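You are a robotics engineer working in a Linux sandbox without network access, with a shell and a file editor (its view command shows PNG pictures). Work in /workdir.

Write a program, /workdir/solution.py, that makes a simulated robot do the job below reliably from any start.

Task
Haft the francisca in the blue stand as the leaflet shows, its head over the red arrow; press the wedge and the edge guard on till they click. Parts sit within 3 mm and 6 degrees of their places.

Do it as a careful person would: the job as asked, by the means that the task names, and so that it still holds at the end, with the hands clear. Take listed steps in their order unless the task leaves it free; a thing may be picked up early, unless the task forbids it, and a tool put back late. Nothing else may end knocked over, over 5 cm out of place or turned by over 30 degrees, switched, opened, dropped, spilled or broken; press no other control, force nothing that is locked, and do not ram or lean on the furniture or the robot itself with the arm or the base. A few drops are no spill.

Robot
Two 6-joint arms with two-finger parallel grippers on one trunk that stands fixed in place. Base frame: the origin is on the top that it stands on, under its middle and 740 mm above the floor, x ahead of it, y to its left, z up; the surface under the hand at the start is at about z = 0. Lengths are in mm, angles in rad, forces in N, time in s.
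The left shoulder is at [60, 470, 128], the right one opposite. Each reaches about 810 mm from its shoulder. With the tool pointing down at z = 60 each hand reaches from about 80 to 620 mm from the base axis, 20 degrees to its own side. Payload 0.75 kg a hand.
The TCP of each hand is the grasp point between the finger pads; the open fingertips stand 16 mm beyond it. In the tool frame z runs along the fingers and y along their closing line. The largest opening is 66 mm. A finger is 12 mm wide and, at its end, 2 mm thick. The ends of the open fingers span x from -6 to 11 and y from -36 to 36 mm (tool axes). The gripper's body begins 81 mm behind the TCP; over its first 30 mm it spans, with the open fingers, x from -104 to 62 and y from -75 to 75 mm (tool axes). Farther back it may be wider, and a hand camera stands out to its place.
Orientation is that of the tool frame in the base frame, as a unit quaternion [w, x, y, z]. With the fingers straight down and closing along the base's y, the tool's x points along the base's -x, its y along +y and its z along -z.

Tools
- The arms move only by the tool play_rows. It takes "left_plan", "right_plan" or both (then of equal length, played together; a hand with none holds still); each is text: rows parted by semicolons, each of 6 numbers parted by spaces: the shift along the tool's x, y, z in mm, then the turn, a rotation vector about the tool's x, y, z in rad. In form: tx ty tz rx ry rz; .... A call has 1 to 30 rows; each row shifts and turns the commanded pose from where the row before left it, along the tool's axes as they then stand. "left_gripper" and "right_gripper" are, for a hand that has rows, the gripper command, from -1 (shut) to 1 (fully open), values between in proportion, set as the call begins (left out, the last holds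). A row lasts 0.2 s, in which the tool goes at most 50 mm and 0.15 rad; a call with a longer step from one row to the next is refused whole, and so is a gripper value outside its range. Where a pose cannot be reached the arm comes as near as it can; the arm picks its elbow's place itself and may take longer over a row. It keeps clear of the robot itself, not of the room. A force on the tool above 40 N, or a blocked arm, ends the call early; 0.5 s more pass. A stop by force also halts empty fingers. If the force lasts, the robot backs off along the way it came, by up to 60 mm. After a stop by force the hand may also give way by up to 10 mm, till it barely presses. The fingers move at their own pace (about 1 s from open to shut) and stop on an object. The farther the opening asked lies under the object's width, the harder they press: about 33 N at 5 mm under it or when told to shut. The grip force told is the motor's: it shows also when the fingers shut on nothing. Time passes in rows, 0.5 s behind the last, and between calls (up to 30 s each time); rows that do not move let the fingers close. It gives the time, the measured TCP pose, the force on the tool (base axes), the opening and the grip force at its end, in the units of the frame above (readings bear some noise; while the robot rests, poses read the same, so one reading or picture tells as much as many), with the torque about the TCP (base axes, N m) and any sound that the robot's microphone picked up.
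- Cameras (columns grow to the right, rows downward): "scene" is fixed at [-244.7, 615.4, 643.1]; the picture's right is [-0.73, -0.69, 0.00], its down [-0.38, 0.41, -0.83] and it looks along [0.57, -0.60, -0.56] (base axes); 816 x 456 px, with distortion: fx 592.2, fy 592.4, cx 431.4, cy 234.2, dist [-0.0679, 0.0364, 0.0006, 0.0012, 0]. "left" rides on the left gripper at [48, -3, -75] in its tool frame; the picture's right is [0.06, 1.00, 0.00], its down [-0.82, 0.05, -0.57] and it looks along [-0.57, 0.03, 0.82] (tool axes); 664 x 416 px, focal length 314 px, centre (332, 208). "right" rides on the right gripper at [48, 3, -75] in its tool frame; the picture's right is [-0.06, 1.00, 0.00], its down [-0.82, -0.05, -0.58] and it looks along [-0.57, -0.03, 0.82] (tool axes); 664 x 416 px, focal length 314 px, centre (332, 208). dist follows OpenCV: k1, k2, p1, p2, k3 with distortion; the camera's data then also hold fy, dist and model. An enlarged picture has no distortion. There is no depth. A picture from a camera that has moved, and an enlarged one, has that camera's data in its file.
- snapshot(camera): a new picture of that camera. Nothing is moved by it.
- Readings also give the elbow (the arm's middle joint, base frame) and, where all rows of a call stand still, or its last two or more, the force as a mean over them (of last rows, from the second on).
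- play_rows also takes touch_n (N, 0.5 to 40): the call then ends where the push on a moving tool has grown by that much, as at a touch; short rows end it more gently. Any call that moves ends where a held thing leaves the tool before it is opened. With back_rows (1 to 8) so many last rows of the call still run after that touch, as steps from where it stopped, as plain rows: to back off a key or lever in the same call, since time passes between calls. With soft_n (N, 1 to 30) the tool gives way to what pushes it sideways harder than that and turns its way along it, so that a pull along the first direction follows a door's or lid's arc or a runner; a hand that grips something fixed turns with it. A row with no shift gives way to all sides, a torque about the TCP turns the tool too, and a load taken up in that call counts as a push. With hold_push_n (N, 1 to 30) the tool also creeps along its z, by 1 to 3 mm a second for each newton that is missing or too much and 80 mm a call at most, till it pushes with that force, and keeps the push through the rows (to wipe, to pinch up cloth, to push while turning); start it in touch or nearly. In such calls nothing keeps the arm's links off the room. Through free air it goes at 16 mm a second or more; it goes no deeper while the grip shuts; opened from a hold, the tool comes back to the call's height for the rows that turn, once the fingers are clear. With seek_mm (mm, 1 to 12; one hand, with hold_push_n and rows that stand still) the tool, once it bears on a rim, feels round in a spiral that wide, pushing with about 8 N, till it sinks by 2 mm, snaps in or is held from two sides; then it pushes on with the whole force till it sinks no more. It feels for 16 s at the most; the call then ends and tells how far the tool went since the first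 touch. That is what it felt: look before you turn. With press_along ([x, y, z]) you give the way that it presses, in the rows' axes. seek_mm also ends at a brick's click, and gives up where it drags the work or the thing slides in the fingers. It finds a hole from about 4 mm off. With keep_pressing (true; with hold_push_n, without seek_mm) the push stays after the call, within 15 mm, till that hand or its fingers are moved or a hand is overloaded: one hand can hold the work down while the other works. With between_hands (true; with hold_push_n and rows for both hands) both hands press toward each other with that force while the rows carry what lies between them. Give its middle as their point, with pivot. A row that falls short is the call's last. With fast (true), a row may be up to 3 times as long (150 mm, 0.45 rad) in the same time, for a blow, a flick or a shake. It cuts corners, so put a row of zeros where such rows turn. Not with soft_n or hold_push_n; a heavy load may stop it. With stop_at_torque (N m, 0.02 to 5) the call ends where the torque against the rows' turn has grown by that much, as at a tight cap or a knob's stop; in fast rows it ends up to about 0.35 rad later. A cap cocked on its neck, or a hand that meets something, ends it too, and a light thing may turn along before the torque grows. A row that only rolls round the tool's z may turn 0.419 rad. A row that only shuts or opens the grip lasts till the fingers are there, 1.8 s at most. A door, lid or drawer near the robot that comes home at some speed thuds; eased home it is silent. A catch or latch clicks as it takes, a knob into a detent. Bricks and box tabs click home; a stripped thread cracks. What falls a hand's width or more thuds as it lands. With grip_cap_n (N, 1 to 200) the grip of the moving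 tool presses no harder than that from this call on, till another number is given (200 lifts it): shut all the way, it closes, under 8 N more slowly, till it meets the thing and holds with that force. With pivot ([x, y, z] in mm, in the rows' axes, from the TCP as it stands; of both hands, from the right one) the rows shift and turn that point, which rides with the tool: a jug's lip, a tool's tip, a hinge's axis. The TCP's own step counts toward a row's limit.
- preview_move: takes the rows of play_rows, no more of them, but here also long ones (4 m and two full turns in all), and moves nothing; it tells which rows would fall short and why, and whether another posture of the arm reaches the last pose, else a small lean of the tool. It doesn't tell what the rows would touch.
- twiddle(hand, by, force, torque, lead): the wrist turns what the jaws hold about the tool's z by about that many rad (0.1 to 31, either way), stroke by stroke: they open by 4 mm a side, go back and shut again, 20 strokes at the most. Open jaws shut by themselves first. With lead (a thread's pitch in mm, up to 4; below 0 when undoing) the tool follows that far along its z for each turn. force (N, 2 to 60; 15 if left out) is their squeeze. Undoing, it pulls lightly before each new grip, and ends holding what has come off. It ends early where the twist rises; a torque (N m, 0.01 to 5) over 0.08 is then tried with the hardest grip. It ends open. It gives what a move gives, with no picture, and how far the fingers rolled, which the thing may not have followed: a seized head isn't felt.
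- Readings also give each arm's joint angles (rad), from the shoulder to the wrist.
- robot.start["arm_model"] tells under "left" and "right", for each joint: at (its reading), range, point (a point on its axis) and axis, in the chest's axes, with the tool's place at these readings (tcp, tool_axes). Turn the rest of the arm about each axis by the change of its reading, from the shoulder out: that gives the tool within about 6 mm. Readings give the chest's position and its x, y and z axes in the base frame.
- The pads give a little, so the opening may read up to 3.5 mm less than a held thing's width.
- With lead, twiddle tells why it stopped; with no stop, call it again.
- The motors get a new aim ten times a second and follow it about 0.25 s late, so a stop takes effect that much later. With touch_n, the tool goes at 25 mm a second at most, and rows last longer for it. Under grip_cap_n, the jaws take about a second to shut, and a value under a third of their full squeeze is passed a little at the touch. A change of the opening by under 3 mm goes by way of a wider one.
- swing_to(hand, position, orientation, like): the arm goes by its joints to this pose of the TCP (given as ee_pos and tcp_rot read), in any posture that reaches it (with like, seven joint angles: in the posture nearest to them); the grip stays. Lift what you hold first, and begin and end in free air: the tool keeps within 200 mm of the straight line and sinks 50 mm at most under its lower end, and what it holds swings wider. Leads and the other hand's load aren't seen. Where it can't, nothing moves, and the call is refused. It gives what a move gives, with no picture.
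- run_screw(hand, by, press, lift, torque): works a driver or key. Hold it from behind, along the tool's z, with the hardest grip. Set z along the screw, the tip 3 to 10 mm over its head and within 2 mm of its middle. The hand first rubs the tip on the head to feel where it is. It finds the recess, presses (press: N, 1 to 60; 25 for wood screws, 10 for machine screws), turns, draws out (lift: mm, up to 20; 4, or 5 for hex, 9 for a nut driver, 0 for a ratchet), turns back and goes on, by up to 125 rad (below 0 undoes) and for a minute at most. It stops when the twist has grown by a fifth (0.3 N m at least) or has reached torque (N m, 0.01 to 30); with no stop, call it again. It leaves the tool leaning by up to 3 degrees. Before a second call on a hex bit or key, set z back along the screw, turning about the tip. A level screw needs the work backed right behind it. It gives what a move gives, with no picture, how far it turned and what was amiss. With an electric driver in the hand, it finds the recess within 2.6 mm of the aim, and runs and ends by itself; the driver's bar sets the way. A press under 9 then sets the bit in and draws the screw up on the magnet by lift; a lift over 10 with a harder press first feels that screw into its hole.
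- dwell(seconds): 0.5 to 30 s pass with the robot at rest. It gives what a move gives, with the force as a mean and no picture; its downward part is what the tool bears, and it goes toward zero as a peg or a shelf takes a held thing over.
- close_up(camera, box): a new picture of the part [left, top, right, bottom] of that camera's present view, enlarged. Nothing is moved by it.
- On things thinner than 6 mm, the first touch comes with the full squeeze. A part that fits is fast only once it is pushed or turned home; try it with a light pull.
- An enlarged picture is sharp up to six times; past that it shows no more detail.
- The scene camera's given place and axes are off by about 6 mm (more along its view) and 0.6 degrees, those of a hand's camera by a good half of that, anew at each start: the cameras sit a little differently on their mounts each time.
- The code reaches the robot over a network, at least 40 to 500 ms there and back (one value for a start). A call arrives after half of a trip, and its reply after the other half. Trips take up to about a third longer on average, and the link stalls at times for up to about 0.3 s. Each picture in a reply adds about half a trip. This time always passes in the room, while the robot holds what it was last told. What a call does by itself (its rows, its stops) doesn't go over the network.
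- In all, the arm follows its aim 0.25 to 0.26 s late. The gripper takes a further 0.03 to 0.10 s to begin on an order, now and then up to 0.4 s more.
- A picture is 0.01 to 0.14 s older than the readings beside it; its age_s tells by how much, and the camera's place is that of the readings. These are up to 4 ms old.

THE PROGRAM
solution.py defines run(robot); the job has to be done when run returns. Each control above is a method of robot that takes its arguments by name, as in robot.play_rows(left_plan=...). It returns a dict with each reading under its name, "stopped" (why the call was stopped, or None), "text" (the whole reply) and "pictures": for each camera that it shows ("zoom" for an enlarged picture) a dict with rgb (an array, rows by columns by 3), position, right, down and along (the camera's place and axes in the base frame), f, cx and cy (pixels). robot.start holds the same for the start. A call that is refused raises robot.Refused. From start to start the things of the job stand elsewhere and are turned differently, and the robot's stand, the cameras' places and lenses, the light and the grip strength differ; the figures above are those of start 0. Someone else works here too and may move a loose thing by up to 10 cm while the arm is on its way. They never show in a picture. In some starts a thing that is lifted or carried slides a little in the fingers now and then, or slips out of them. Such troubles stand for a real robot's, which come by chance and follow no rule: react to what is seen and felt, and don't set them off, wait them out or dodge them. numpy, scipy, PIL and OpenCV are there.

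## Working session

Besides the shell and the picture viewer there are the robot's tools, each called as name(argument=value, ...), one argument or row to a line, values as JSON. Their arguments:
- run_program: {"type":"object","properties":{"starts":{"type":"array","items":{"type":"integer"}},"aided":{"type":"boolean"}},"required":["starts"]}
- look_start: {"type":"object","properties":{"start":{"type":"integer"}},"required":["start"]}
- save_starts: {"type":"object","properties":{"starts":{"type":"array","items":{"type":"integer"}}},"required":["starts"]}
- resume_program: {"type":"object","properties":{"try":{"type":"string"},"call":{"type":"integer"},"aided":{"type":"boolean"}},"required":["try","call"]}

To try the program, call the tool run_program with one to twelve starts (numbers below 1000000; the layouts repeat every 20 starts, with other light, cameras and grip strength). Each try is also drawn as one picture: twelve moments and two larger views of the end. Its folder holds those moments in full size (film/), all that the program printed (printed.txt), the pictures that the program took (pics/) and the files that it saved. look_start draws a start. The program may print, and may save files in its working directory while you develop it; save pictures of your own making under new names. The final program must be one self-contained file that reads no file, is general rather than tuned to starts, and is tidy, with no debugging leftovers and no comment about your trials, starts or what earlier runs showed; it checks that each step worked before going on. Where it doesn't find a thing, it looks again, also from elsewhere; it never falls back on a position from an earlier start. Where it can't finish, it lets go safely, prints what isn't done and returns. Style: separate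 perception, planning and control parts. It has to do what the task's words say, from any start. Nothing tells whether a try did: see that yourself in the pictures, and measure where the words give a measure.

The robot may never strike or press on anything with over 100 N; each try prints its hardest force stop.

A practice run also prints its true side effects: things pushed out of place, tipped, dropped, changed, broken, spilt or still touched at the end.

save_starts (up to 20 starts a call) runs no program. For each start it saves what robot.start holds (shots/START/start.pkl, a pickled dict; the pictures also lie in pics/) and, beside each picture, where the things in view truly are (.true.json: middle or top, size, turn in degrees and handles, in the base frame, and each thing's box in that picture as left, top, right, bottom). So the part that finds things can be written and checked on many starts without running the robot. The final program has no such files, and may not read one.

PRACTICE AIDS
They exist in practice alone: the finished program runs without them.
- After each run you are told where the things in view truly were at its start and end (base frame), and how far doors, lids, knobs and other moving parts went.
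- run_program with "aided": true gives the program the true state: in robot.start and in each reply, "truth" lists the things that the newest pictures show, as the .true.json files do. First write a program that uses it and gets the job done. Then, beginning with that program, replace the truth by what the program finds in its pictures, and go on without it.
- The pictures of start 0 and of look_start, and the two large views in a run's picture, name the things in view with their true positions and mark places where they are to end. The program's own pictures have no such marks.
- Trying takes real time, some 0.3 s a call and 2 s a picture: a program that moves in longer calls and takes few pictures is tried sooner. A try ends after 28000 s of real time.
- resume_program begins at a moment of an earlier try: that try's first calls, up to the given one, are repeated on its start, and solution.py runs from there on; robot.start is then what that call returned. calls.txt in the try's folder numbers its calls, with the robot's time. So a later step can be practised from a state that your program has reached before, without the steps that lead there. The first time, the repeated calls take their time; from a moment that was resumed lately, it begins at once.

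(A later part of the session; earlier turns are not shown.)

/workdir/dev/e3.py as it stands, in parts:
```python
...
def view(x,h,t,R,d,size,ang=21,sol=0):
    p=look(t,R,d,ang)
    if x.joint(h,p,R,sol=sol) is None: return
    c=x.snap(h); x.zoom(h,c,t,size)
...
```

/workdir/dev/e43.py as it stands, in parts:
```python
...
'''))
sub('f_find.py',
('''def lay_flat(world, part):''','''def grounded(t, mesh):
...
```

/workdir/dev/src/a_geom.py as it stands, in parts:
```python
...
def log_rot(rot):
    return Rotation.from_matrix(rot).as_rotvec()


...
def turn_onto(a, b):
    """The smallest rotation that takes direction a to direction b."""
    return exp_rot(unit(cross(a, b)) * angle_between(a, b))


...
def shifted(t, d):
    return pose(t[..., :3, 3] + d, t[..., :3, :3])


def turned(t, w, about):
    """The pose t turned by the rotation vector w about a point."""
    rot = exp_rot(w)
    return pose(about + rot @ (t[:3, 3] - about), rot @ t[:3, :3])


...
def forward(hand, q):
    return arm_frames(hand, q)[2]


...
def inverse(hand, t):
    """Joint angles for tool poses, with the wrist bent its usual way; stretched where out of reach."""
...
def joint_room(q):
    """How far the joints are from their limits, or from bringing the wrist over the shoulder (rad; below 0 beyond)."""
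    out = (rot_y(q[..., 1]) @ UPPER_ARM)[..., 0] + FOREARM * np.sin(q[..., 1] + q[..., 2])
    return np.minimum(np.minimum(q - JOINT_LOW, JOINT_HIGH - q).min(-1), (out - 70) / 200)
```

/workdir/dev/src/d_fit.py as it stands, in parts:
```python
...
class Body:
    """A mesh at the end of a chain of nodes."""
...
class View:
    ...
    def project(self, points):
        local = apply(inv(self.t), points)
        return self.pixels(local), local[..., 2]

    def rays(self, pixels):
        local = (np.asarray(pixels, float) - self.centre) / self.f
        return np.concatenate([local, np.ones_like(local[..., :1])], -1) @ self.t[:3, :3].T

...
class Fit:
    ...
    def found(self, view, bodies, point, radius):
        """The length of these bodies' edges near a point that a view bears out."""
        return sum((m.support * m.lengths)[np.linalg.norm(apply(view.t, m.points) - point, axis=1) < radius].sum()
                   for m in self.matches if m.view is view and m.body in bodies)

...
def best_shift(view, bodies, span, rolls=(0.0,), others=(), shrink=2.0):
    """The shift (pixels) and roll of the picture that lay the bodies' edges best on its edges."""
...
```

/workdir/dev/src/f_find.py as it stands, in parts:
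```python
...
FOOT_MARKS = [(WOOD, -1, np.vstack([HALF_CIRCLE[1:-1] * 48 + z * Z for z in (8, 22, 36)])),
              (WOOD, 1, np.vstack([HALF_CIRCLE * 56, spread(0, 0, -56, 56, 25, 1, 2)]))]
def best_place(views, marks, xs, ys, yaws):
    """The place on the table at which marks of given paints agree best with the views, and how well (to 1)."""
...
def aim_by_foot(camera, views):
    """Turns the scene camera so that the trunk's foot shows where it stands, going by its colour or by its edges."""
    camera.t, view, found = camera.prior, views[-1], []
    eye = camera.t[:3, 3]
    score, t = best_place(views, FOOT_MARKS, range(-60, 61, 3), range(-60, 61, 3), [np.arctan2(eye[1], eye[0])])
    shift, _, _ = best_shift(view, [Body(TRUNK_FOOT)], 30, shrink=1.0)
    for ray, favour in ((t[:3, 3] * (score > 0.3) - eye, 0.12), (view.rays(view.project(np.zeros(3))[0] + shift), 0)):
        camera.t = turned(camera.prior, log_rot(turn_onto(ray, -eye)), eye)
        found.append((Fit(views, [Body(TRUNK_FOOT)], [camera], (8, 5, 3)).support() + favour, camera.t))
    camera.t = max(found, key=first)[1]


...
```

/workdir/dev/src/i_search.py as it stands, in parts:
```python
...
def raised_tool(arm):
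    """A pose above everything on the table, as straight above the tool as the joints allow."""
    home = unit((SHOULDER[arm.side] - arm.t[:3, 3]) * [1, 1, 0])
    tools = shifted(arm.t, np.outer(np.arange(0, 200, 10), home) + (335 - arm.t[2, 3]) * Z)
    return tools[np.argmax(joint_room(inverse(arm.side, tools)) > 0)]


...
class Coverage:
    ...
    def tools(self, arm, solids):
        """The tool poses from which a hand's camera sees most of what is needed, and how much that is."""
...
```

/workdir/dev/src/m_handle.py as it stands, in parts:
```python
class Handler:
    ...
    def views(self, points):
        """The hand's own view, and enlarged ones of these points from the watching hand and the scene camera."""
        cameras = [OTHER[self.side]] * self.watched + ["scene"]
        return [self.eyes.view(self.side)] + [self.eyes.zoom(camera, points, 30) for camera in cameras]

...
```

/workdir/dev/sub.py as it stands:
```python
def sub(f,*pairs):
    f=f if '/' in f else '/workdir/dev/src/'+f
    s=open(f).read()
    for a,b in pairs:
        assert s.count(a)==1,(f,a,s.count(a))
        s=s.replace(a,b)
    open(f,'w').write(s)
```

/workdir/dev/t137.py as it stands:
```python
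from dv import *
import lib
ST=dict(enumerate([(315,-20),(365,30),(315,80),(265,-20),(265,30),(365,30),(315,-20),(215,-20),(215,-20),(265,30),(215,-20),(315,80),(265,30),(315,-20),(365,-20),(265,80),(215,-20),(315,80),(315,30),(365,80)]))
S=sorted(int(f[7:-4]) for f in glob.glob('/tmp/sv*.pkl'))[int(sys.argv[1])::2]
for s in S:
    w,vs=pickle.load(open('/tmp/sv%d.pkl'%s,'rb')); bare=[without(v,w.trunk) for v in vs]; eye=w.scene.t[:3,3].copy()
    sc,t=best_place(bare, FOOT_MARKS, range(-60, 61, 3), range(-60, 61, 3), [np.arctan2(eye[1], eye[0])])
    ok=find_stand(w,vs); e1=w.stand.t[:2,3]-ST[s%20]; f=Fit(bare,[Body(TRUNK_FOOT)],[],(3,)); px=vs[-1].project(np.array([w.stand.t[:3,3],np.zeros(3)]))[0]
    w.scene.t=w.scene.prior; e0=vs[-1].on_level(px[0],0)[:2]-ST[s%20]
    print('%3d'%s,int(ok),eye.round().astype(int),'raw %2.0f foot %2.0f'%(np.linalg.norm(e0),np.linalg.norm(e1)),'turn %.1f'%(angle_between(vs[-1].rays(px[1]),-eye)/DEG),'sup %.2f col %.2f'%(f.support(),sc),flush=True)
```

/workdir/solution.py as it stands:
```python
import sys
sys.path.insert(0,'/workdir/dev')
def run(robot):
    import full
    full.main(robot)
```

```bash
cd /workdir/dev; python - <<'E'
from sub import sub
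sub('f_find.py',('''    """Turns the scene camera so that the trunk's foot shows where it stands, going by its colour or by its edges."""
    camera.t, view, found = camera.prior, views[-1], []
    eye = camera.t[:3, 3]
    score, t = best_place(views, FOOT_MARKS, range(-60, 61, 3), range(-60, 61, 3), [np.arctan2(eye[1], eye[0])])
    shift, _, _ = best_shift(view, [Body(TRUNK_FOOT)], 30, shrink=1.0)
    for ray, favour in ((t[:3, 3] * (score > 0.3) - eye, 0.12), (view.rays(view.project(np.zeros(3))[0] + shift), 0)):
        camera.t = turned(camera.prior, log_rot(turn_onto(ray, -eye)), eye)
        found.append((Fit(views, [Body(TRUNK_FOOT)], [camera], (8, 5, 3)).support() + favour, camera.t))
    camera.t = max(found, key=first)[1]
''','''    """Turns the scene camera a little, so that the trunk's foot shows where it stands, going by its colour or edges."""
    camera.t, view, foot, found = camera.prior, views[-1], [Body(TRUNK_FOOT)], []
    eye, pixel = camera.t[:3, 3], view.project(np.zeros(3))[0]
    score, t = best_place(views, FOOT_MARKS, range(-60, 61, 3), range(-60, 61, 3), [np.arctan2(eye[1], eye[0])])
    shift, _, _ = best_shift(view, foot, view.f * 1.6 * DEG, shrink=1.0)
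    for ray, favour in ((t[:3, 3] - eye, 0.12 * (score > 0.6)), (view.rays(pixel + shift), 0), (-eye, 0)):
        camera.t = turned(camera.prior, log_rot(turn_onto(ray, -eye)), eye)
        support = Fit(views, foot, [camera], (8, 5, 3)).support()
        turn = np.linalg.norm(view.project(np.zeros(3))[0] - pixel) / view.f
        found.append((support + favour - 0.05 * (turn / DEG) ** 2, camera.t))
    camera.t = max(found, key=first)[1]
'''))
sub('i_search.py',('''    tools = shifted(arm.t, np.outer(np.arange(0, 200, 10), home) + (335 - arm.t[2, 3]) * Z)
    return tools[np.argmax(joint_room(inverse(arm.side, tools)) > 0)]
''','''    q = inverse(arm.side, shifted(arm.t, np.outer(np.arange(0, 200, 10), home) + (335 - arm.t[2, 3]) * Z))
    return forward(arm.side, np.clip(q[np.argmax(joint_room(q) > 0)], JOINT_LOW, JOINT_HIGH))
'''))
E
(python t137.py 0 > /tmp/a.txt 2>&1 & python t137.py 1 > /tmp/b.txt 2>&1; wait) & 
awk '/CARRY head/{f=1} f' /workdir/runs/062_start341/dev.txt | grep -v "blind\|locate" | cut -c1-170 | head -75; wait; cat /tmp/a.txt /tmp/b.txt | sed 's/  */ /g' | awk '{print $(NF-6), $0}' | sort -n | cut -d' ' -f2- | tail -6; grep -h "^335\|^258" /tmp/[ab].txt
```

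```text
CARRY head right cost 1.5 spot None w 13 open 35 back 50 grasp [59.5  0.  37.5] call 368 t None
  travel left [423. 407. 348.] err 2.5 call 369
  travel right [ 403. -308.  114.] err 3.7 call 372
   fit 56 head [0.72] E[0.5 2.2 0.2] y-1 t2/91 L 0.92 arm 3.3/0.5
   fit 57 head [0.82] E[0.8 2.6 0. ] y-1 t0/91 L 1.03 arm 0.6/0.1
  take [0.1 0.3 0.8 0.1 0.1 0.2] width 14.1
   hold 58 0.88 [ 2.   0.2  0.6  0.7 -0.4 -1.9] 14.1 E[1.  2.4 0.5] y-82 t1/90
  travel right [361. -21. 337.] err 6.3 call 383
  travel left [267.  28. 300.] err 1.5 call 384
   hold  0.65 [ 0.1  0.1 -1.2  0.3 -0.7  0.2] 14.1 E[0.3 2.  0.1] y-0 t0/91
   fit 59 head [0.64 0.5  0.51] E[ 2.7  2.2 -0.3] y-0 t0/91 haft [0.47 0.59 0.6 ] E[ 0.3  2.5 -0.3] y1 t0/0 L 0.65 arm 2.3/0.4 2.6/0.5
  measure gate 50.7 short 66.5 off 5.4 turn 0.3 lean 0
   hold  0.71 [ 0.  -0.  -0.1 -0.4 -0.3 -0.2] 14.0 E[ 1.7  2.9 -0.1] y-11 t1/91
   fit 60 head [0.7  0.51 0.52] E[ 2.3  2.7 -0. ] y-11 t1/91 haft [0.57 0.61 0.58] E[ 0.3  2.5 -0. ] y1 t0/0 L 0.68 arm 0.9/0.3 0.7/0.1
  measure gate 50.7 short 65.7 off 1.4 turn 0.6 lean 0
  aligned 10 short 50.8 off 0.4 turn 0.7
  LOOSE short 46.7 off 1.2 turn 1.1 -> True short 42.9 off 1.8 turn 0.6
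  advance 38.7 True short 42.9 off 1.8 turn 0.6 [ -8.3 -10.3 -12. ]
   hold  0.74 [-7.5 -1.1  9.8 -2.1 12.5  0. ] 14.1 E[0.4 2.8 0.1] y-2 t13/104
   fit 61 head [0.68 0.48 0.54] E[-0.8  1.9  0. ] y-1 t13/104 haft [0.   0.58 0.59] E[-0.7  2.3  0.3] y1 t0/0 L 0.70 arm 0.6/0.1 1.3/0.3
  !! TROUBLE the head does not lie in the fingers as it should call 401
  travel left [425. 405. 350.] err 0.5 call 404
  travel right [105. 134.  79.] err 3.9 call 405
   hold 62 0.87 [ 2.5 -0.3 -4.2 -0.3 -3.1  0.2] 13.2 E[1.8 0.1 3.8] y-1 t4/81
  press 1 short 3.0 off 1.6 turn 0.8 [ -2.9 -10.5   1.4] []
   fit 63 head [0.55] E[ 1.7 -2.1 -0.4] y1 t0/90 L 0.71 arm 1.6/0.6
STATE 11 call 412
CARRY head left cost 2.0 spot None w 13 open 35 back 50 grasp [48.1  0.  26.9] call 412 t None
  travel right [ 426. -405.  348.] err 2.8 call 413
  travel left [ 75. 165.  63.] err 2.0 call 417
   fit 64 head [0.65] E[-0.6 -0.8 -1.1] y0 t0/90 L 0.89 arm 1.3/0.1
   fit 65 head [0.69] E[-0.9 -1.   0.5] y0 t1/90 L 0.89 arm 0.3/0.2
  take [ 0.7 -0.  -0.4 -0.1 -0.1 -0.3] width 12.4
   hold 66 0.56 [ 1.2 -1.5  4.8 -2.1  6.1 -0.9] 12.5 E[ 13.1 -15.2  20.3] y-1 t6/13
  travel left [368. -12. 327.] err 2.3 call 430
  travel right [216.  -3. 307.] err 2.7 call 431
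   hold  0.39 [ -4.2  -0.3 -15.8   1.8 -16.5   2.1] 11.9 E[-2.   3.  21.7] y1 t18/2
   fit 67 head [0.44 0.12 0.13] E[-1.5  4.4 20.6] y-1 t19/2 haft [0.03 0.62 0.89] E[-1.7  2.3 -1. ] y0 t0/0 L 0.27 arm 3.4/0.8 1.2/0.3
  travel right [259.  34. 295.] err 3.2 call 437
   fit 68 head [0.45 0.08 0.13 0.06] E[-4.1  3.2 21.3] y-1 t18/2 haft [0.05 0.64 0.4  0.54] E[-1.2  2.7 -1.4] y0 t0/0 L 0.16 arm 2.4/0.4 0.7/0.2
  !! TROUBLE the head does not lie in the fingers as it should call 439
  travel right [ 424. -405.  349.] err 1.1 call 441
  travel left [115. 136.  90.] err 22.6 call 444
  !! TROUBLE the head cannot be made out in the fingers call 445
  travel left [110. 136.  90.] err 20.0 call 447
  !! TROUBLE the head cannot be made out in the fingers call 448
  press 3 short 45.2 off 2.4 turn 1.7 [-7.2  1.1 33.3] []
STATE 12 call 454
  travel left [424. 407. 351.] err 1.9 call 456
  travel left [528. 155. 164.] err 2.7 call 459
  travel left [509. 150. 157.] err 2.7 call 461
  travel left [180. 282. 299.] err 2.5 call 463
  travel left [424. 407. 348.] err 2.5 call 465
  travel right [ 35. -72. 299.] err 5.4 call 466
  identify 4 [343. -66.   6.] 2 False
  travel right [ 432. -159.  178.] err 3.4 call 469
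  identify 4 [343. -66.   6.] 3 False
  travel right [ 425. -406.  348.] err 1.5 call 473
  travel left [ 42. 280. 220.] err 2.3 call 474
  travel left [424. 409. 349.] err 3.3 call 476
  travel right [232.   3. 188.] err 10.8 call 477
  identify 4 [350. -69.   6.] 4 False
  identify 4 [343. -66.   6.] 4 False
  travel right [ 424. -404.  349.] err 2.7 call 480
  travel left [526. 210. 175.] err 2.6 call 481
  travel left [181. 352. 299.] err 2.3 call 483
  travel left [526. 211. 174.] err 4.4 call 485
  travel left [424. 408. 348.] err 2.9 call 487
  travel right [ 323. -490.  299.] err 3.3 call 488
  identify 4 [583.  51.  46.] 2 False
  travel right [ 425. -403.  350.] err 2.8 call 490
  travel left [180. 352. 299.] err 2.2 call 491
  travel left [510. 215. 158.] err 1.6 call 493
  identify 4 [547. 140.  61.] 4 False
  travel left [529. 176. 149.] err 1.3 call 496
258 1 [-133 15 1424] raw 22 foot 4 turn 0.7 sup 0.40 col 0.49
263 1 [-1027 1464 1295] raw 42 foot 4 turn 0.7 sup 0.52 col 0.89
239 1 [-114 516 922] raw 11 foot 5 turn 0.5 sup 0.65 col 0.89
241 1 [164 762 743] raw 3 foot 6 turn 0.5 sup 0.00 col 0.00
275 1 [-1336 1839 1468] raw 23 foot 7 turn 0.3 sup 0.46 col 0.87
339 1 [-104 333 1380] raw 22 foot 7 turn 0.8 sup 0.56 col 0.88
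258 1 [-133   15 1424] raw 22 foot  4 turn 0.7 sup 0.40 col 0.49
335 1 [-177   17 1302] raw 20 foot  1 turn 0.9 sup 0.31 col 0.48
```

```bash
cd /workdir/dev; ls; wc -l src/*.py; cat mk.sh build.sh; ls ../runs | tail -20
```

```text
__pycache__
a.txt
aims.pkl
b.txt
bp.py
build.sh
cand_060.py
colours.pkl
d17.pkl
drop.off.json
drops.py
dump.py
dv.py
e1.py
e10.py
e11.py
e12.py
e13.py
e14.py
e15.py
e16.py
e17.py
e18.py
e19.py
e2.py
e20.py
e21.py
e3.py
e4.py
e40.py
e41.py
e42.py
e43.py
e5.py
e6.py
e7.py
e8.py
e9.py
ex.py
full.py
good_048.py
good_060.py
kin0.py
lag.py
lib.py
lint.py
log0.py
miss.off.json
mk.sh
mont.py
ov.py
pb.py
rj.py
rp.py
shape.py
sm.sh
src
sub.py
t1.py
t10.py
t100.py
t101.py
t102.py
t103.py
t104.py
t105.py
t106.py
t107.py
t108.py
t109.py
t11.py
t110.py
t111.py
t112.py
t113.py
t114.py
t12.py
t120.out
t120.py
t121.py
t122.py
t123.py
t124.py
t125.py
t126.py
t127.py
t128.py
t129.py
t13.py
t130.py
t131.py
t132.py
t133.py
t134.py
t135.py
t136.py
t137.py
t14.py
t15.py
t16.py
t17.py
t18.py
t19.py
t2.pkl
t2.py
t20.py
t21.py
t22.py
t23.py
t24.py
t25.py
t26.py
t27.py
t28.py
t29.py
t3.py
t30.py
t30_before.out
t31.py
t32.py
t4.pkl
t4.py
t40.py
t41.py
t42.py
t43.py
t44.py
t45.py
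t46.py
t5.pkl
t5.py
t50.py
t51.py
t52.py
t53.py
t54.py
t6.py
t60.py
t61.py
t62.py
t63.py
t64.py
t65.py
t66.py
t67.py
t68.py
t69.py
t7.py
t70.py
t71.py
t72.py
t73.py
t74.py
t75.py
t8.py
t80.py
t81.py
t82.py
t83.py
t84.py
t85.py
t86.py
t87.py
t88.py
t89.py
t9.py
t90.py
t91.py
t92.py
t93.py
t94.py
t95.py
t96.py
t97.py
t98.py
t99.py
vw.py
xp.py
   172 src/a_geom.py
    73 src/b_mesh.py
   184 src/c_models.py
   318 src/d_fit.py
   141 src/d_paint.py
   254 src/e_world.py
    88 src/f_eyes.py
   490 src/f_find.py
   158 src/g_plan.py
   352 src/h_grasp.py
    69 src/i_search.py
   159 src/k_control.py
   111 src/l_survey.py
   411 src/m_handle.py
    84 src/n_job.py
  3064 total
#!/bin/bash
cat > /workdir/solution.py <<EOT
import sys
sys.path.insert(0,'/workdir/dev')
def run(robot):
    import $1
    $1.main(robot)
EOT
#!/bin/bash
cat /workdir/dev/src/*.py > /workdir/solution.py
python -c "import sys; sys.path.insert(0,'/workdir'); import solution; print('ok', len(open('/workdir/solution.py').readlines()))"
060_start305
060_start306
060_start308
060_start309
061_start310
061_start311
061_start312
061_start313
061_start314
061_start317
061_start319
061_start322
062_start324
062_start327
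062_start335
062_start336
062_start338
062_start339
062_start341
062_start344
```

```bash
cd /workdir/dev; cat src/m_handle.py
```

```text
class Handler:
    """Does one carry: picks the part up, takes it to its goal, lets go and checks the outcome."""

    LAG, THIN_BITE = 7.0, 3.0

    def __init__(self, world, eyes, arms, planner, carry):
        self.world, self.eyes, self.arms, self.planner, self.carry = world, eyes, arms, planner, carry
        self.part, self.side, self.arm = carry.part, carry.side, arms[carry.side]
        self.pinch, self.watched, self.likeness, self.heard = carry.grasp, False, np.inf, len(world.sounds)
        self.picks, self.first_width = [(carry.side, carry.part.t @ carry.symmetry, carry.grasp)], carry.width
        self.twist_unsure = self.part.kind == "haft" and bool(self.part.failed_picks)

    def run(self):
        make_room(self.arms, self.side)
        if self.pick():
            if self.carry.spot is None:
                self.fit()
            else:
                self.set_down()

    def solids(self):
        return self.world.solids([self.part])

    def lose(self, why):
        self.part.put(self.part.t)
        self.part.known = self.part.examined = False
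        raise Trouble("the %s %s" % (self.part.kind, why))

    # Picking up

    def sight(self, view):
        """Measures the part where it lies in a view of the hand's own camera."""
        part, hand, bodies = self.part, self.arm.state.node, self.world.bodies()
        before, guesses = hand.t, nudges(part)
        fit = self.eyes.measure([view], [part], [part.node])
        if likeness(fit, part, bodies) < LEAST_LIKENESS[part.kind] + (0.2 if part.failed_picks else 0.08):
            hand.t = before
            self.eyes.locate_hand(self.side, view)
            before = hand.t
            best_guess([view], part, guesses, bodies)
            fit = self.eyes.measure([view], [part], [part.node])
        if likeness(fit, part, bodies) < LEAST_LIKENESS[part.kind] or fit.support(part) < 0.35:
            hand.t = before
            part.put(guesses[0])
            self.lose("is not where it was thought to be")
        self.eyes.learn(fit)

    def examine(self):
        """Looks at a tube's oval or the wedge's taper, since only these tell how such a part is turned."""
        part = self.part
        end = max(apply(part.t, np.outer((part.mesh.high[2], part.mesh.low[2]), Z)), key=lambda point: point[2])
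        axis = part.t[:3, 0 if part.kind == "wedge" else 2]
        tools = viewpoints(self.arm.state, [end], self.world.solids(), along=axis, ranges=(150, 190, 240))
        self.arm.travel(*tools[:6])
        view = self.eyes.zoom(self.side, apply(part.t, part.mesh.v), 25)
        upright = abs(part.t[2, 2]) > np.cos(DEG)
        part.put(part.t, mm=[3, 3, 0.5 if upright else 2], deg=[0.5, 0.5, 12] if upright else 8)
        best_guess([view], part, lookalikes(part), self.world.bodies())
        self.sight(view)
        part.put(part.t, mm=[2, 2, 0.5 if upright else 2], deg=[0.5, 0.5, 0.8] if upright else 1.5)
        part.examined = True

    def pick(self):
        """Takes the part and lifts it. Returns False where a close look calls for another plan."""
        part, arm, carry = self.part, self.arm, self.carry
        part.relabel(carry.symmetry)
        start, solids = part.t, self.planner.solids_at_turn(part) if carry.spot is None else self.solids()

        def as_planned():
            return (distance(start, part.t)[1] < 20 * DEG
                    and carry.pick_room(part.t, solids)[1] < carry.pick_room(start, solids)[1] + 4)

        arm.grip(carry.opening)
        if part.kind in (*TUBES, "wedge") and not part.examined:
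            self.examine()
            if not as_planned():
                return False
        arm.travel(carry.pick_corners(part.t)[0])
        self.sight(self.eyes.view(self.side))
        if not as_planned():
            return False
        if distance(arm.state.t, carry.pick_corners(part.t)[0])[0] > 6:
            arm.go(carry.pick_corners(part.t)[0])
        arm.go(part.t @ carry.grasp @ pose(-22 * Z))
        self.sight(self.eyes.view(self.side))
        if part.kind == "wedge" and abs(part.t[2, 1]) > 0.9:
            self.pinch = inv(part.t) @ shifted(part.t @ self.pinch, -self.THIN_BITE * Z)
        self.take()
        arm.go(shifted(arm.state.t, (carry.back + 20) * Z), 5.0 if part.kind in PLACES else 10.0, free=False)
        self.check_hold([self.eyes.view(self.side)])
        return True

    def take(self):
        """Closes the fingers on the part, most of the way before they are so low that an edge could catch them."""
        part, arm, carry = self.part, self.arm, self.carry
        tool, part.examined = part.t @ self.pinch, False
        arm.go(tool @ pose(-8 * Z), 10.0)
        if arm.state.width > carry.width + 15:
            arm.grip(carry.width + 10)
        arm.go(tool, 6.0)
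        arm.settle(tool, 1.2, 2)
        arm.grip(0)
        if part.kind == "haft" and abs(arm.state.width + 1.5 - HAFT_THICKNESS) < 2 < carry.width - HAFT_THICKNESS:
            self.follow_roll()
        blocked = part.kind == "ring" and distance(arm.state.t, tool)[0] > 4
        if blocked or not max(carry.width - 5, SHUT) < arm.state.width < carry.width + (2 if part.kind in TUBES else 5):
            self.lose("is not between the fingers as it should be")
        arm.state.hold(part)
        carry.grasp, carry.floor, self.first_width = inv(part.node.t), -np.inf, arm.state.width

    def follow_roll(self):
        """Takes the haft to have rolled till the pads hold its flat sides, whichever way round suits its goal better."""
        part, carry, tool, found = self.part, self.carry, self.arm.state.t, []
        for closing in (tool[:3, 1], -tool[:3, 1]):
            t = pose(part.t[:3, 3], turn_onto(part.t[:3, 1], closing) @ part.t[:3, :3])
            carry.grasp, carry.width = inv(t) @ tool, HAFT_THICKNESS
            found.append((carry.place_room(self.solids())[0], t))
        part.put(max(found, key=first)[1])
        self.pinch = inv(part.t) @ tool

    def check_hold(self, views):
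        """Finds how the part lies in the fingers, looking farther afield unless it shows as well as before."""
        part, others, single = self.part, self.world.bodies(), len(views) == 1
        score = likeness(Fit(views, [part], [part.node], (5, 2.5, 1.2), others), part, others)
        if score < (0.7 if single else self.likeness - 0.06):
            score = best_guess(views, part, slips(part, self.arm.state.t), others, favour=0.15 if single else 0.03)
        self.likeness, self.carry.grasp = np.inf if single else score, inv(part.node.t)
        if score < 0.35:
            raise Trouble("the %s cannot be made out in the fingers" % part.kind)

    # Setting down

    def set_down(self):
        """Puts the part on the carry's spot, or on another one if the grasp does not suit that."""
        part, arm, carry = self.part, self.arm, self.carry
        for _ in range(3):
            suits = carry.spot is not None and carry.place_room(self.solids())[0] > LEAST_ROOM
            if not suits and not self.planner.find_spot(carry):
                raise Trouble("there is no spot for the " + part.kind)
            if distance(arm.state.t, carry.tool(carry.hover))[0] < 12:
                break
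            arm.travel(carry.tool(carry.hover))
            self.check_hold([self.eyes.view(self.side)])
        arm.go(carry.tool(8), 10.0)
        self.press(4.0, -1, -15)
        self.release()
        part.put(grounded(carry.spot, part.mesh), mm=[3, 3, 1], deg=[0.5, 0.5, 3])
        part.moves += 1
        if np.abs(part.t[2, :3]).max() < np.cos(2 * DEG):
            self.lose("was put down aslant")
        self.sight(self.eyes.view(self.side))

    def press(self, lag, start, end):
        """Goes on in short steps, toward the goal and past it, till the part lags this far behind, strays or clicks.

        A hard push bends the soft arm aside, which is made up for as it shows.
        """
        bend = np.zeros(6)
        for short in np.arange(start, end, -4.0):
            self.arm.follow([step(self.carry.tool(short), -bend)], 3.0, free=False)
            reached, off, _ = self.carry.miss()
            if reached - short > lag or off > 8 or self.clicked():
                return
            if self.part.kind in CLICKING and self.carry.spot is None:
                bend += 0.7 * gap(self.carry.tool(reached), self.arm.state.t)

    def clicked(self):
        sounds = [sound for sound in self.world.sounds[self.heard:] if sound in ("snap", "pop")]
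        return self.part.kind in CLICKING and sounds[-1:] == ["snap"]

    def release(self):
        with contextlib.suppress(Trouble):
            self.arm.relax()
        self.arm.state.let_go()
        self.back_off(max(self.arm.state.width, self.carry.width - 1) + 11)

    def back_off(self, opening):
        self.arm.grip(opening)
        self.arm.go(self.arm.state.t @ pose(-self.carry.back * Z), 12.0)

    # Fitting

    def watch(self, shorts, across=None):
        """Brings the other hand's camera to where it sees these stations of the part's way in from another side."""
        other = self.arms[OTHER[self.side]]
        with contextlib.suppress(Trouble):
            other.travel(*watch_tools(other.state, self.carry, shorts, self.solids(), across)[:6])
            self.watched = True
            self.eyes.locate_hand(other.side, self.eyes.view(other.side))

    def views(self, points):
        """The hand's own view, and enlarged ones of these points from the watching hand and the scene camera."""
        cameras = [OTHER[self.side]] * self.watched + ["scene"]
        return [self.eyes.view(self.side)] + [self.eyes.zoom(camera, points, 30) for camera in cameras]

    def measure(self, gate):
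        """Measures the part in the fingers against the things that it goes on."""
        part, carry, bases = self.part, self.carry, self.world.fitted_parts()
        points = np.vstack([carry.mouth(carry.goal(gate + d)) for d in (-20, 30)])
        views, nodes = self.views(points), [body.node for body in [part] + bases]
        if part.kind in OVALS and (self.twist_unsure or self.first_width - self.arm.state.width > 1.2):
            part.doubt_twist(15)
        elif part.kind in TUBES:
            part.doubt_twist(3.5)
        self.eyes.measure(views, bases, [])
        self.check_hold(views[:2])
        fit = self.eyes.measure(views, [part] + bases, nodes)
        blind = blind_line(fit, views, part, bases + self.world.fixtures, points.mean(0), carry.out)
        if blind is not None and self.watched:
            views[1:] = [view.freeze(Node(view.t, 1.5, 0.3)) for view in views[1:]]
            self.watch(carry.gates, blind)
            views.append(self.eyes.zoom(OTHER[self.side], points, 30))
            self.eyes.measure(views, bases, [])
            fit = self.eyes.measure(views, [part] + bases, nodes)
        self.eyes.learn(fit)
        if part.kind == "guard" and spine_evidence(part, views[1:2]) < -0.5:
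            part.relabel(HALF_TURNS[2])
        carry.grasp = inv(part.node.t)
        self.check_room()

    def check_room(self):
        if not self.carry.find_room(self.solids()):
            raise Trouble("the %s does not lie in the fingers as it should" % self.part.kind)

    def align(self, gate):
        """Holds the part just before an opening, and corrects it till it is seen to be in line."""
        carry = self.carry
        for _ in range(4):
            tool = carry.tool(gate + 14)
            self.arm.go(tool, 8.0)
            self.measure(gate)
            shift, turn = distance(tool, carry.tool(gate + 14))
            if shift < 3 and turn < 3 * DEG:
                break
        for count, short in enumerate((9, 5, 12, 8, 4, 10, 6, 3)):
            _, off, turn = carry.miss()
            if off < 1.0 + 0.2 * count and turn < (2 + 0.3 * count) * DEG:
                return
            self.arm.go(carry.tool(gate + short), 5.0)
        raise Trouble("the %s cannot be brought in line" % self.part.kind)

    def advance(self, end, speed):
        """Moves the part along its way in, and tells whether it got to the end."""
        carry = self.carry
        for _ in range(10):
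            short = max(carry.miss()[0] - 40, end)
            self.arm.go(carry.tool(short), speed, free=False)
            if carry.miss()[0] - short > self.LAG and not self.work_loose(max(carry.miss()[0] - self.LAG - 4, end)):
                return False
            if short == end and carry.miss()[0] - end <= self.LAG:
                return True
        return False

    def suppose_roll(self, angle):
        """Takes an oval to have rolled by this angle between the pads."""
        node = self.part.node
        node.t = node.prior = node.t @ pose(rot=rot_z(angle))
        self.carry.grasp = inv(node.t)

    def work_loose(self, short):
        """Circles a part that has caught under a light push, an oval also twisted either way, till it gets there."""
        part, carry = self.part, self.carry
        circle = turn_onto(Z, carry.out) @ rot_z(np.arange(17) * np.pi / 4) @ X * np.r_[np.linspace(1.5, 4, 16), 0][:, None]
        for twist in (0, 6, -12, 6) if part.kind in OVALS else (0,):
            self.suppose_roll(twist * DEG)
            self.arm.follow(shifted(carry.tool(short), circle), 1.5, free=False)
            if carry.miss()[0] - short <= self.LAG:
                return True
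        self.twist_unsure = True
        return False

    def head_slides_on(self, gate):
        """Watches the head go over the haft's tip, since it swivels in the fingers too easily for a catch to be felt."""
        for depth in (12, 27):
            self.measure(gate)
            short, off, turn = self.carry.miss()
            if short > gate - depth + self.LAG or off > 6 or turn > 8 * DEG:
                return False
            if depth < 27 and not self.advance(gate - 27, 4.0):
                return False
        return True

    def enter(self):
        """Threads the part through its openings, and tells whether it got to just short of its seat."""
        for gate in self.carry.gates:
            if gate != self.carry.gates[0] and not self.advance(gate + 22, 12.0):
                return False
            for _ in range(3):
                self.align(gate)
                if self.advance(max(gate - 12, 10), 4.0) and (self.part.kind != "head" or self.head_slides_on(gate)):
                    break
            else:
                return False
        return self.part.kind in CLICKING or self.advance(7, 12.0)

    def withdraw(self):
        short, off, _ = self.carry.miss()
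        if short < self.carry.hover - 10 and off < 15:
            self.arm.go(shifted(self.arm.state.t, (self.carry.hover - short) * self.carry.out), 8.0, free=False)

    def press_home(self, effort):
        """Presses the part onto its seat, and tells whether it got there."""
        if self.part.kind in CLICKING:
            self.press(16 + 8 * (effort + bool(self.part.failed_picks)), -1, -45)
            return self.clicked()
        self.press(4 + 4 * effort, -1, -25)
        return True

    def straighten(self):
        """Swings the head to where it belongs, by the guard that is fast on it."""
        head = self.part.base
        if self.part.kind == "guard" and abs(head.swing()) > 1.2 * DEG:
            head.node.t = head.node.prior = head.node.t @ pose(rot=rot_z(-head.swing()))
            self.arm.go(self.carry.tool(0), 4.0, free=False)

    def inspect(self):
        """Measures the part on its base, and tells whether it is there at all."""
        part, bodies = self.part, [self.part] + self.world.fitted_parts()
        views = self.views(apply(part.seat(), part.mesh.v[part.mesh.v[:, 2] < 100]))
        if part.kind == "haft":
            views.append(self.eyes.zoom("scene", apply(part.seat(), np.outer((HAFT_SHOULDER, HAFT_TIP + part.gates[0]), Z))))
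        part.mount()
        self.eyes.measure(views, bodies[1:], [])
        best_guess(views, part, misfits(part), bodies, favour=0.12 if part.kind == "haft" else 0.05)
        if part.kind == "guard":
            part.base.node.t = part.base.node.t @ part.node.prior @ inv(part.home)
            part.mount()
        fit = self.eyes.measure(views, bodies, [body.node for body in bodies])
        scores = likenesses(fit, part, bodies) or [0.0]
        if max(np.mean(scores), max(scores) - 0.25) > LEAST_LIKENESS[part.kind]:
            self.eyes.learn(fit)
            return True
        part.mount()
        return self.clicked()

    def sits(self, leeway):
        part, short = self.part, self.carry.miss()[0]
        if part.kind in CLICKING:
            return self.clicked() and (part.kind == "wedge" or abs(part.base.swing()) < (1.5 + leeway / 2) * DEG)
        return abs(short) < 2 + leeway / 2 and abs(part.twist()) < ((4 if part.kind in TUBES else 2.5) + leeway) * DEG

    def verify(self):
        """Checks that the part sits as it should, and takes it again to set it right if it does not."""
        part, carry, roll = self.part, self.carry, 0.0
        for count in range(4):
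            if not self.inspect():
                self.lose("is not to be seen in its place")
            if self.sits(count):
                return part.accept()
            if count == 3 or part.kind == "wedge":
                break
            if count and part.kind in OVALS:
                roll = np.clip(roll + 0.8 * part.twist(), -8 * DEG, 8 * DEG)
            self.arm.travel(part.t @ self.pinch @ pose(-carry.back * Z))
            self.take()
            self.suppose_roll(roll)
            if not self.clicked():
                self.arm.go(carry.tool(max(carry.miss()[0], 0) + 4), 4.0, free=False)
                self.advance(5, 6.0)
                self.press_home(count + 1)
            self.straighten()
            self.release()
        part.fitted = self.clicked()
        raise Trouble("the %s does not go home" % part.kind)

    def fit(self):
        self.check_room()
        self.withdraw()
        self.arm.travel(self.carry.tool(self.carry.hover))
        self.watch(self.carry.gates)
        for effort in range(3):
            if self.enter() and self.press_home(effort) or self.carry.threaded():
                self.straighten()
                self.release()
                return self.verify()
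        raise Trouble("the %s catches on its way in" % self.part.kind)

    # After trouble

    def recover(self):
        """Leaves the hand empty and clear, with the part put down, fitted after all, or noted as missing."""
        part, arm, carry = self.part, self.arm, self.carry
        part.failed_picks += self.picks
        self.picks = []
        if arm.state.held:
            arm.grip(0)
        if arm.state.held and arm.state.width >= SHUT and not self.clicked() and not carry.threaded():
            if carry.spot is None:
                self.withdraw()
            make_room(self.arms, self.side)
            self.set_down()
        elif arm.state.held:
            self.release()
            part.known = False
        elif distance(arm.state.t, part.t @ self.pinch)[0] < carry.back - 10:
            self.back_off(carry.opening)
        if not part.known and carry.spot is None and carry.miss()[1] < 15:
            self.watch([0.0], self.arms[OTHER[self.side]].state.t[:3, 2] if self.watched else None)
            self.verify()

    def abandon(self):
        """As a last resort, lowers the part straight down till it rests on something and lets go."""
        part, carry = self.part, self.carry
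        if self.arm.state.held:
            carry.spot = grounded(part.t, part.mesh)
            with contextlib.suppress(Trouble):
                self.press(4.0, carry.miss()[0], -15)
            self.release()
            part.known = False
```

```bash
cd /workdir/dev; cat src/n_job.py
```

```text
# ======================================================================================
# The job
# ======================================================================================

class Job:
    """Takes the parts in the leaflet's order, till all are fitted or the troubles are too many."""

    MOST_CARRIES, MOST_TROUBLES, MOST_REPEATS = 40, 20, 5

    def __init__(self, robot):
        reading = robot.dwell(seconds=1.0)
        pictures = {side: robot.snapshot(camera=side)["pictures"][side] for side in HANDS}
        self.world = world = World(reading, {**pictures, "scene": robot.start["pictures"]["scene"]})
        self.eyes, self.arms = Eyes(robot, world), {side: Arm(robot, world, side) for side in HANDS}
        self.survey, self.planner = Survey(world, self.eyes, self.arms), Planner(world)
        self.prepared, self.troubles = False, collections.Counter()
        for side in HANDS:
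            self.eyes.find_mount(side, self.eyes.view(side, pictures[side]))

    def pending(self):
        return [part for part in self.world.parts if not part.fitted]

    def attempt(self, action):
        """Does a step, and tells whether it worked. Whatever goes wrong, the robot must still be made safe."""
        try:
            action()
        except Exception as trouble:
            print("Trouble:", trouble)
            self.troubles[str(trouble)] += 1
            return False
        return True

    def next_carry(self):
        """At first the moves that clear the way for any part, then those for the part whose turn it is."""
        for part in [] if self.prepared else self.pending():
            self.planner.choose_ring(part)
            carry = self.planner.next_carry(part)
            if carry and carry.spot is not None:
                return carry
        self.prepared, part = True, self.pending()[0]
        self.planner.choose_ring(part)
        for self.world.keep_outs in (WIDE_KEEP_OUTS, TIGHT_KEEP_OUTS):
            carry = self.planner.next_carry(part)
            if carry:
                return carry
        part.known = False
        raise Trouble("no hand can take the %s from where it lies" % part.kind)

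    def advance(self):
        """Finds what is missing and does one carry, which ends with empty hands."""
        if not self.survey.calibrated:
            self.survey.explore()
        for part in self.pending():
            if not part.known:
                self.survey.find_again(part)
        carry = self.next_carry()
        self.survey.remember(carry.part)
        handler = Handler(self.world, self.eyes, self.arms, self.planner, carry)
        for action in (handler.run, handler.recover, handler.recover, handler.abandon):
            if self.attempt(action):
                break

    def assemble(self):
        for _ in range(self.MOST_CARRIES):
            counts = self.troubles.values()
            if not self.pending() or sum(counts) >= self.MOST_TROUBLES or max(counts, default=0) >= self.MOST_REPEATS:
                break
            self.attempt(self.advance)

    def finish(self):
        """Takes the hands away and tells what is left to do."""
        for side in HANDS:
            self.attempt(functools.partial(make_room, self.arms, side))
        left = [part.kind for part in self.world.parts
                if not part.fitted or part.kind in ("haft", "head") and abs(part.twist()) > 6 * DEG]
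        print("Not done: " + ", ".join(left) if left else "The francisca is hafted.")


def run(robot):
    job = Job(robot)
    job.assemble()
    job.finish()
```

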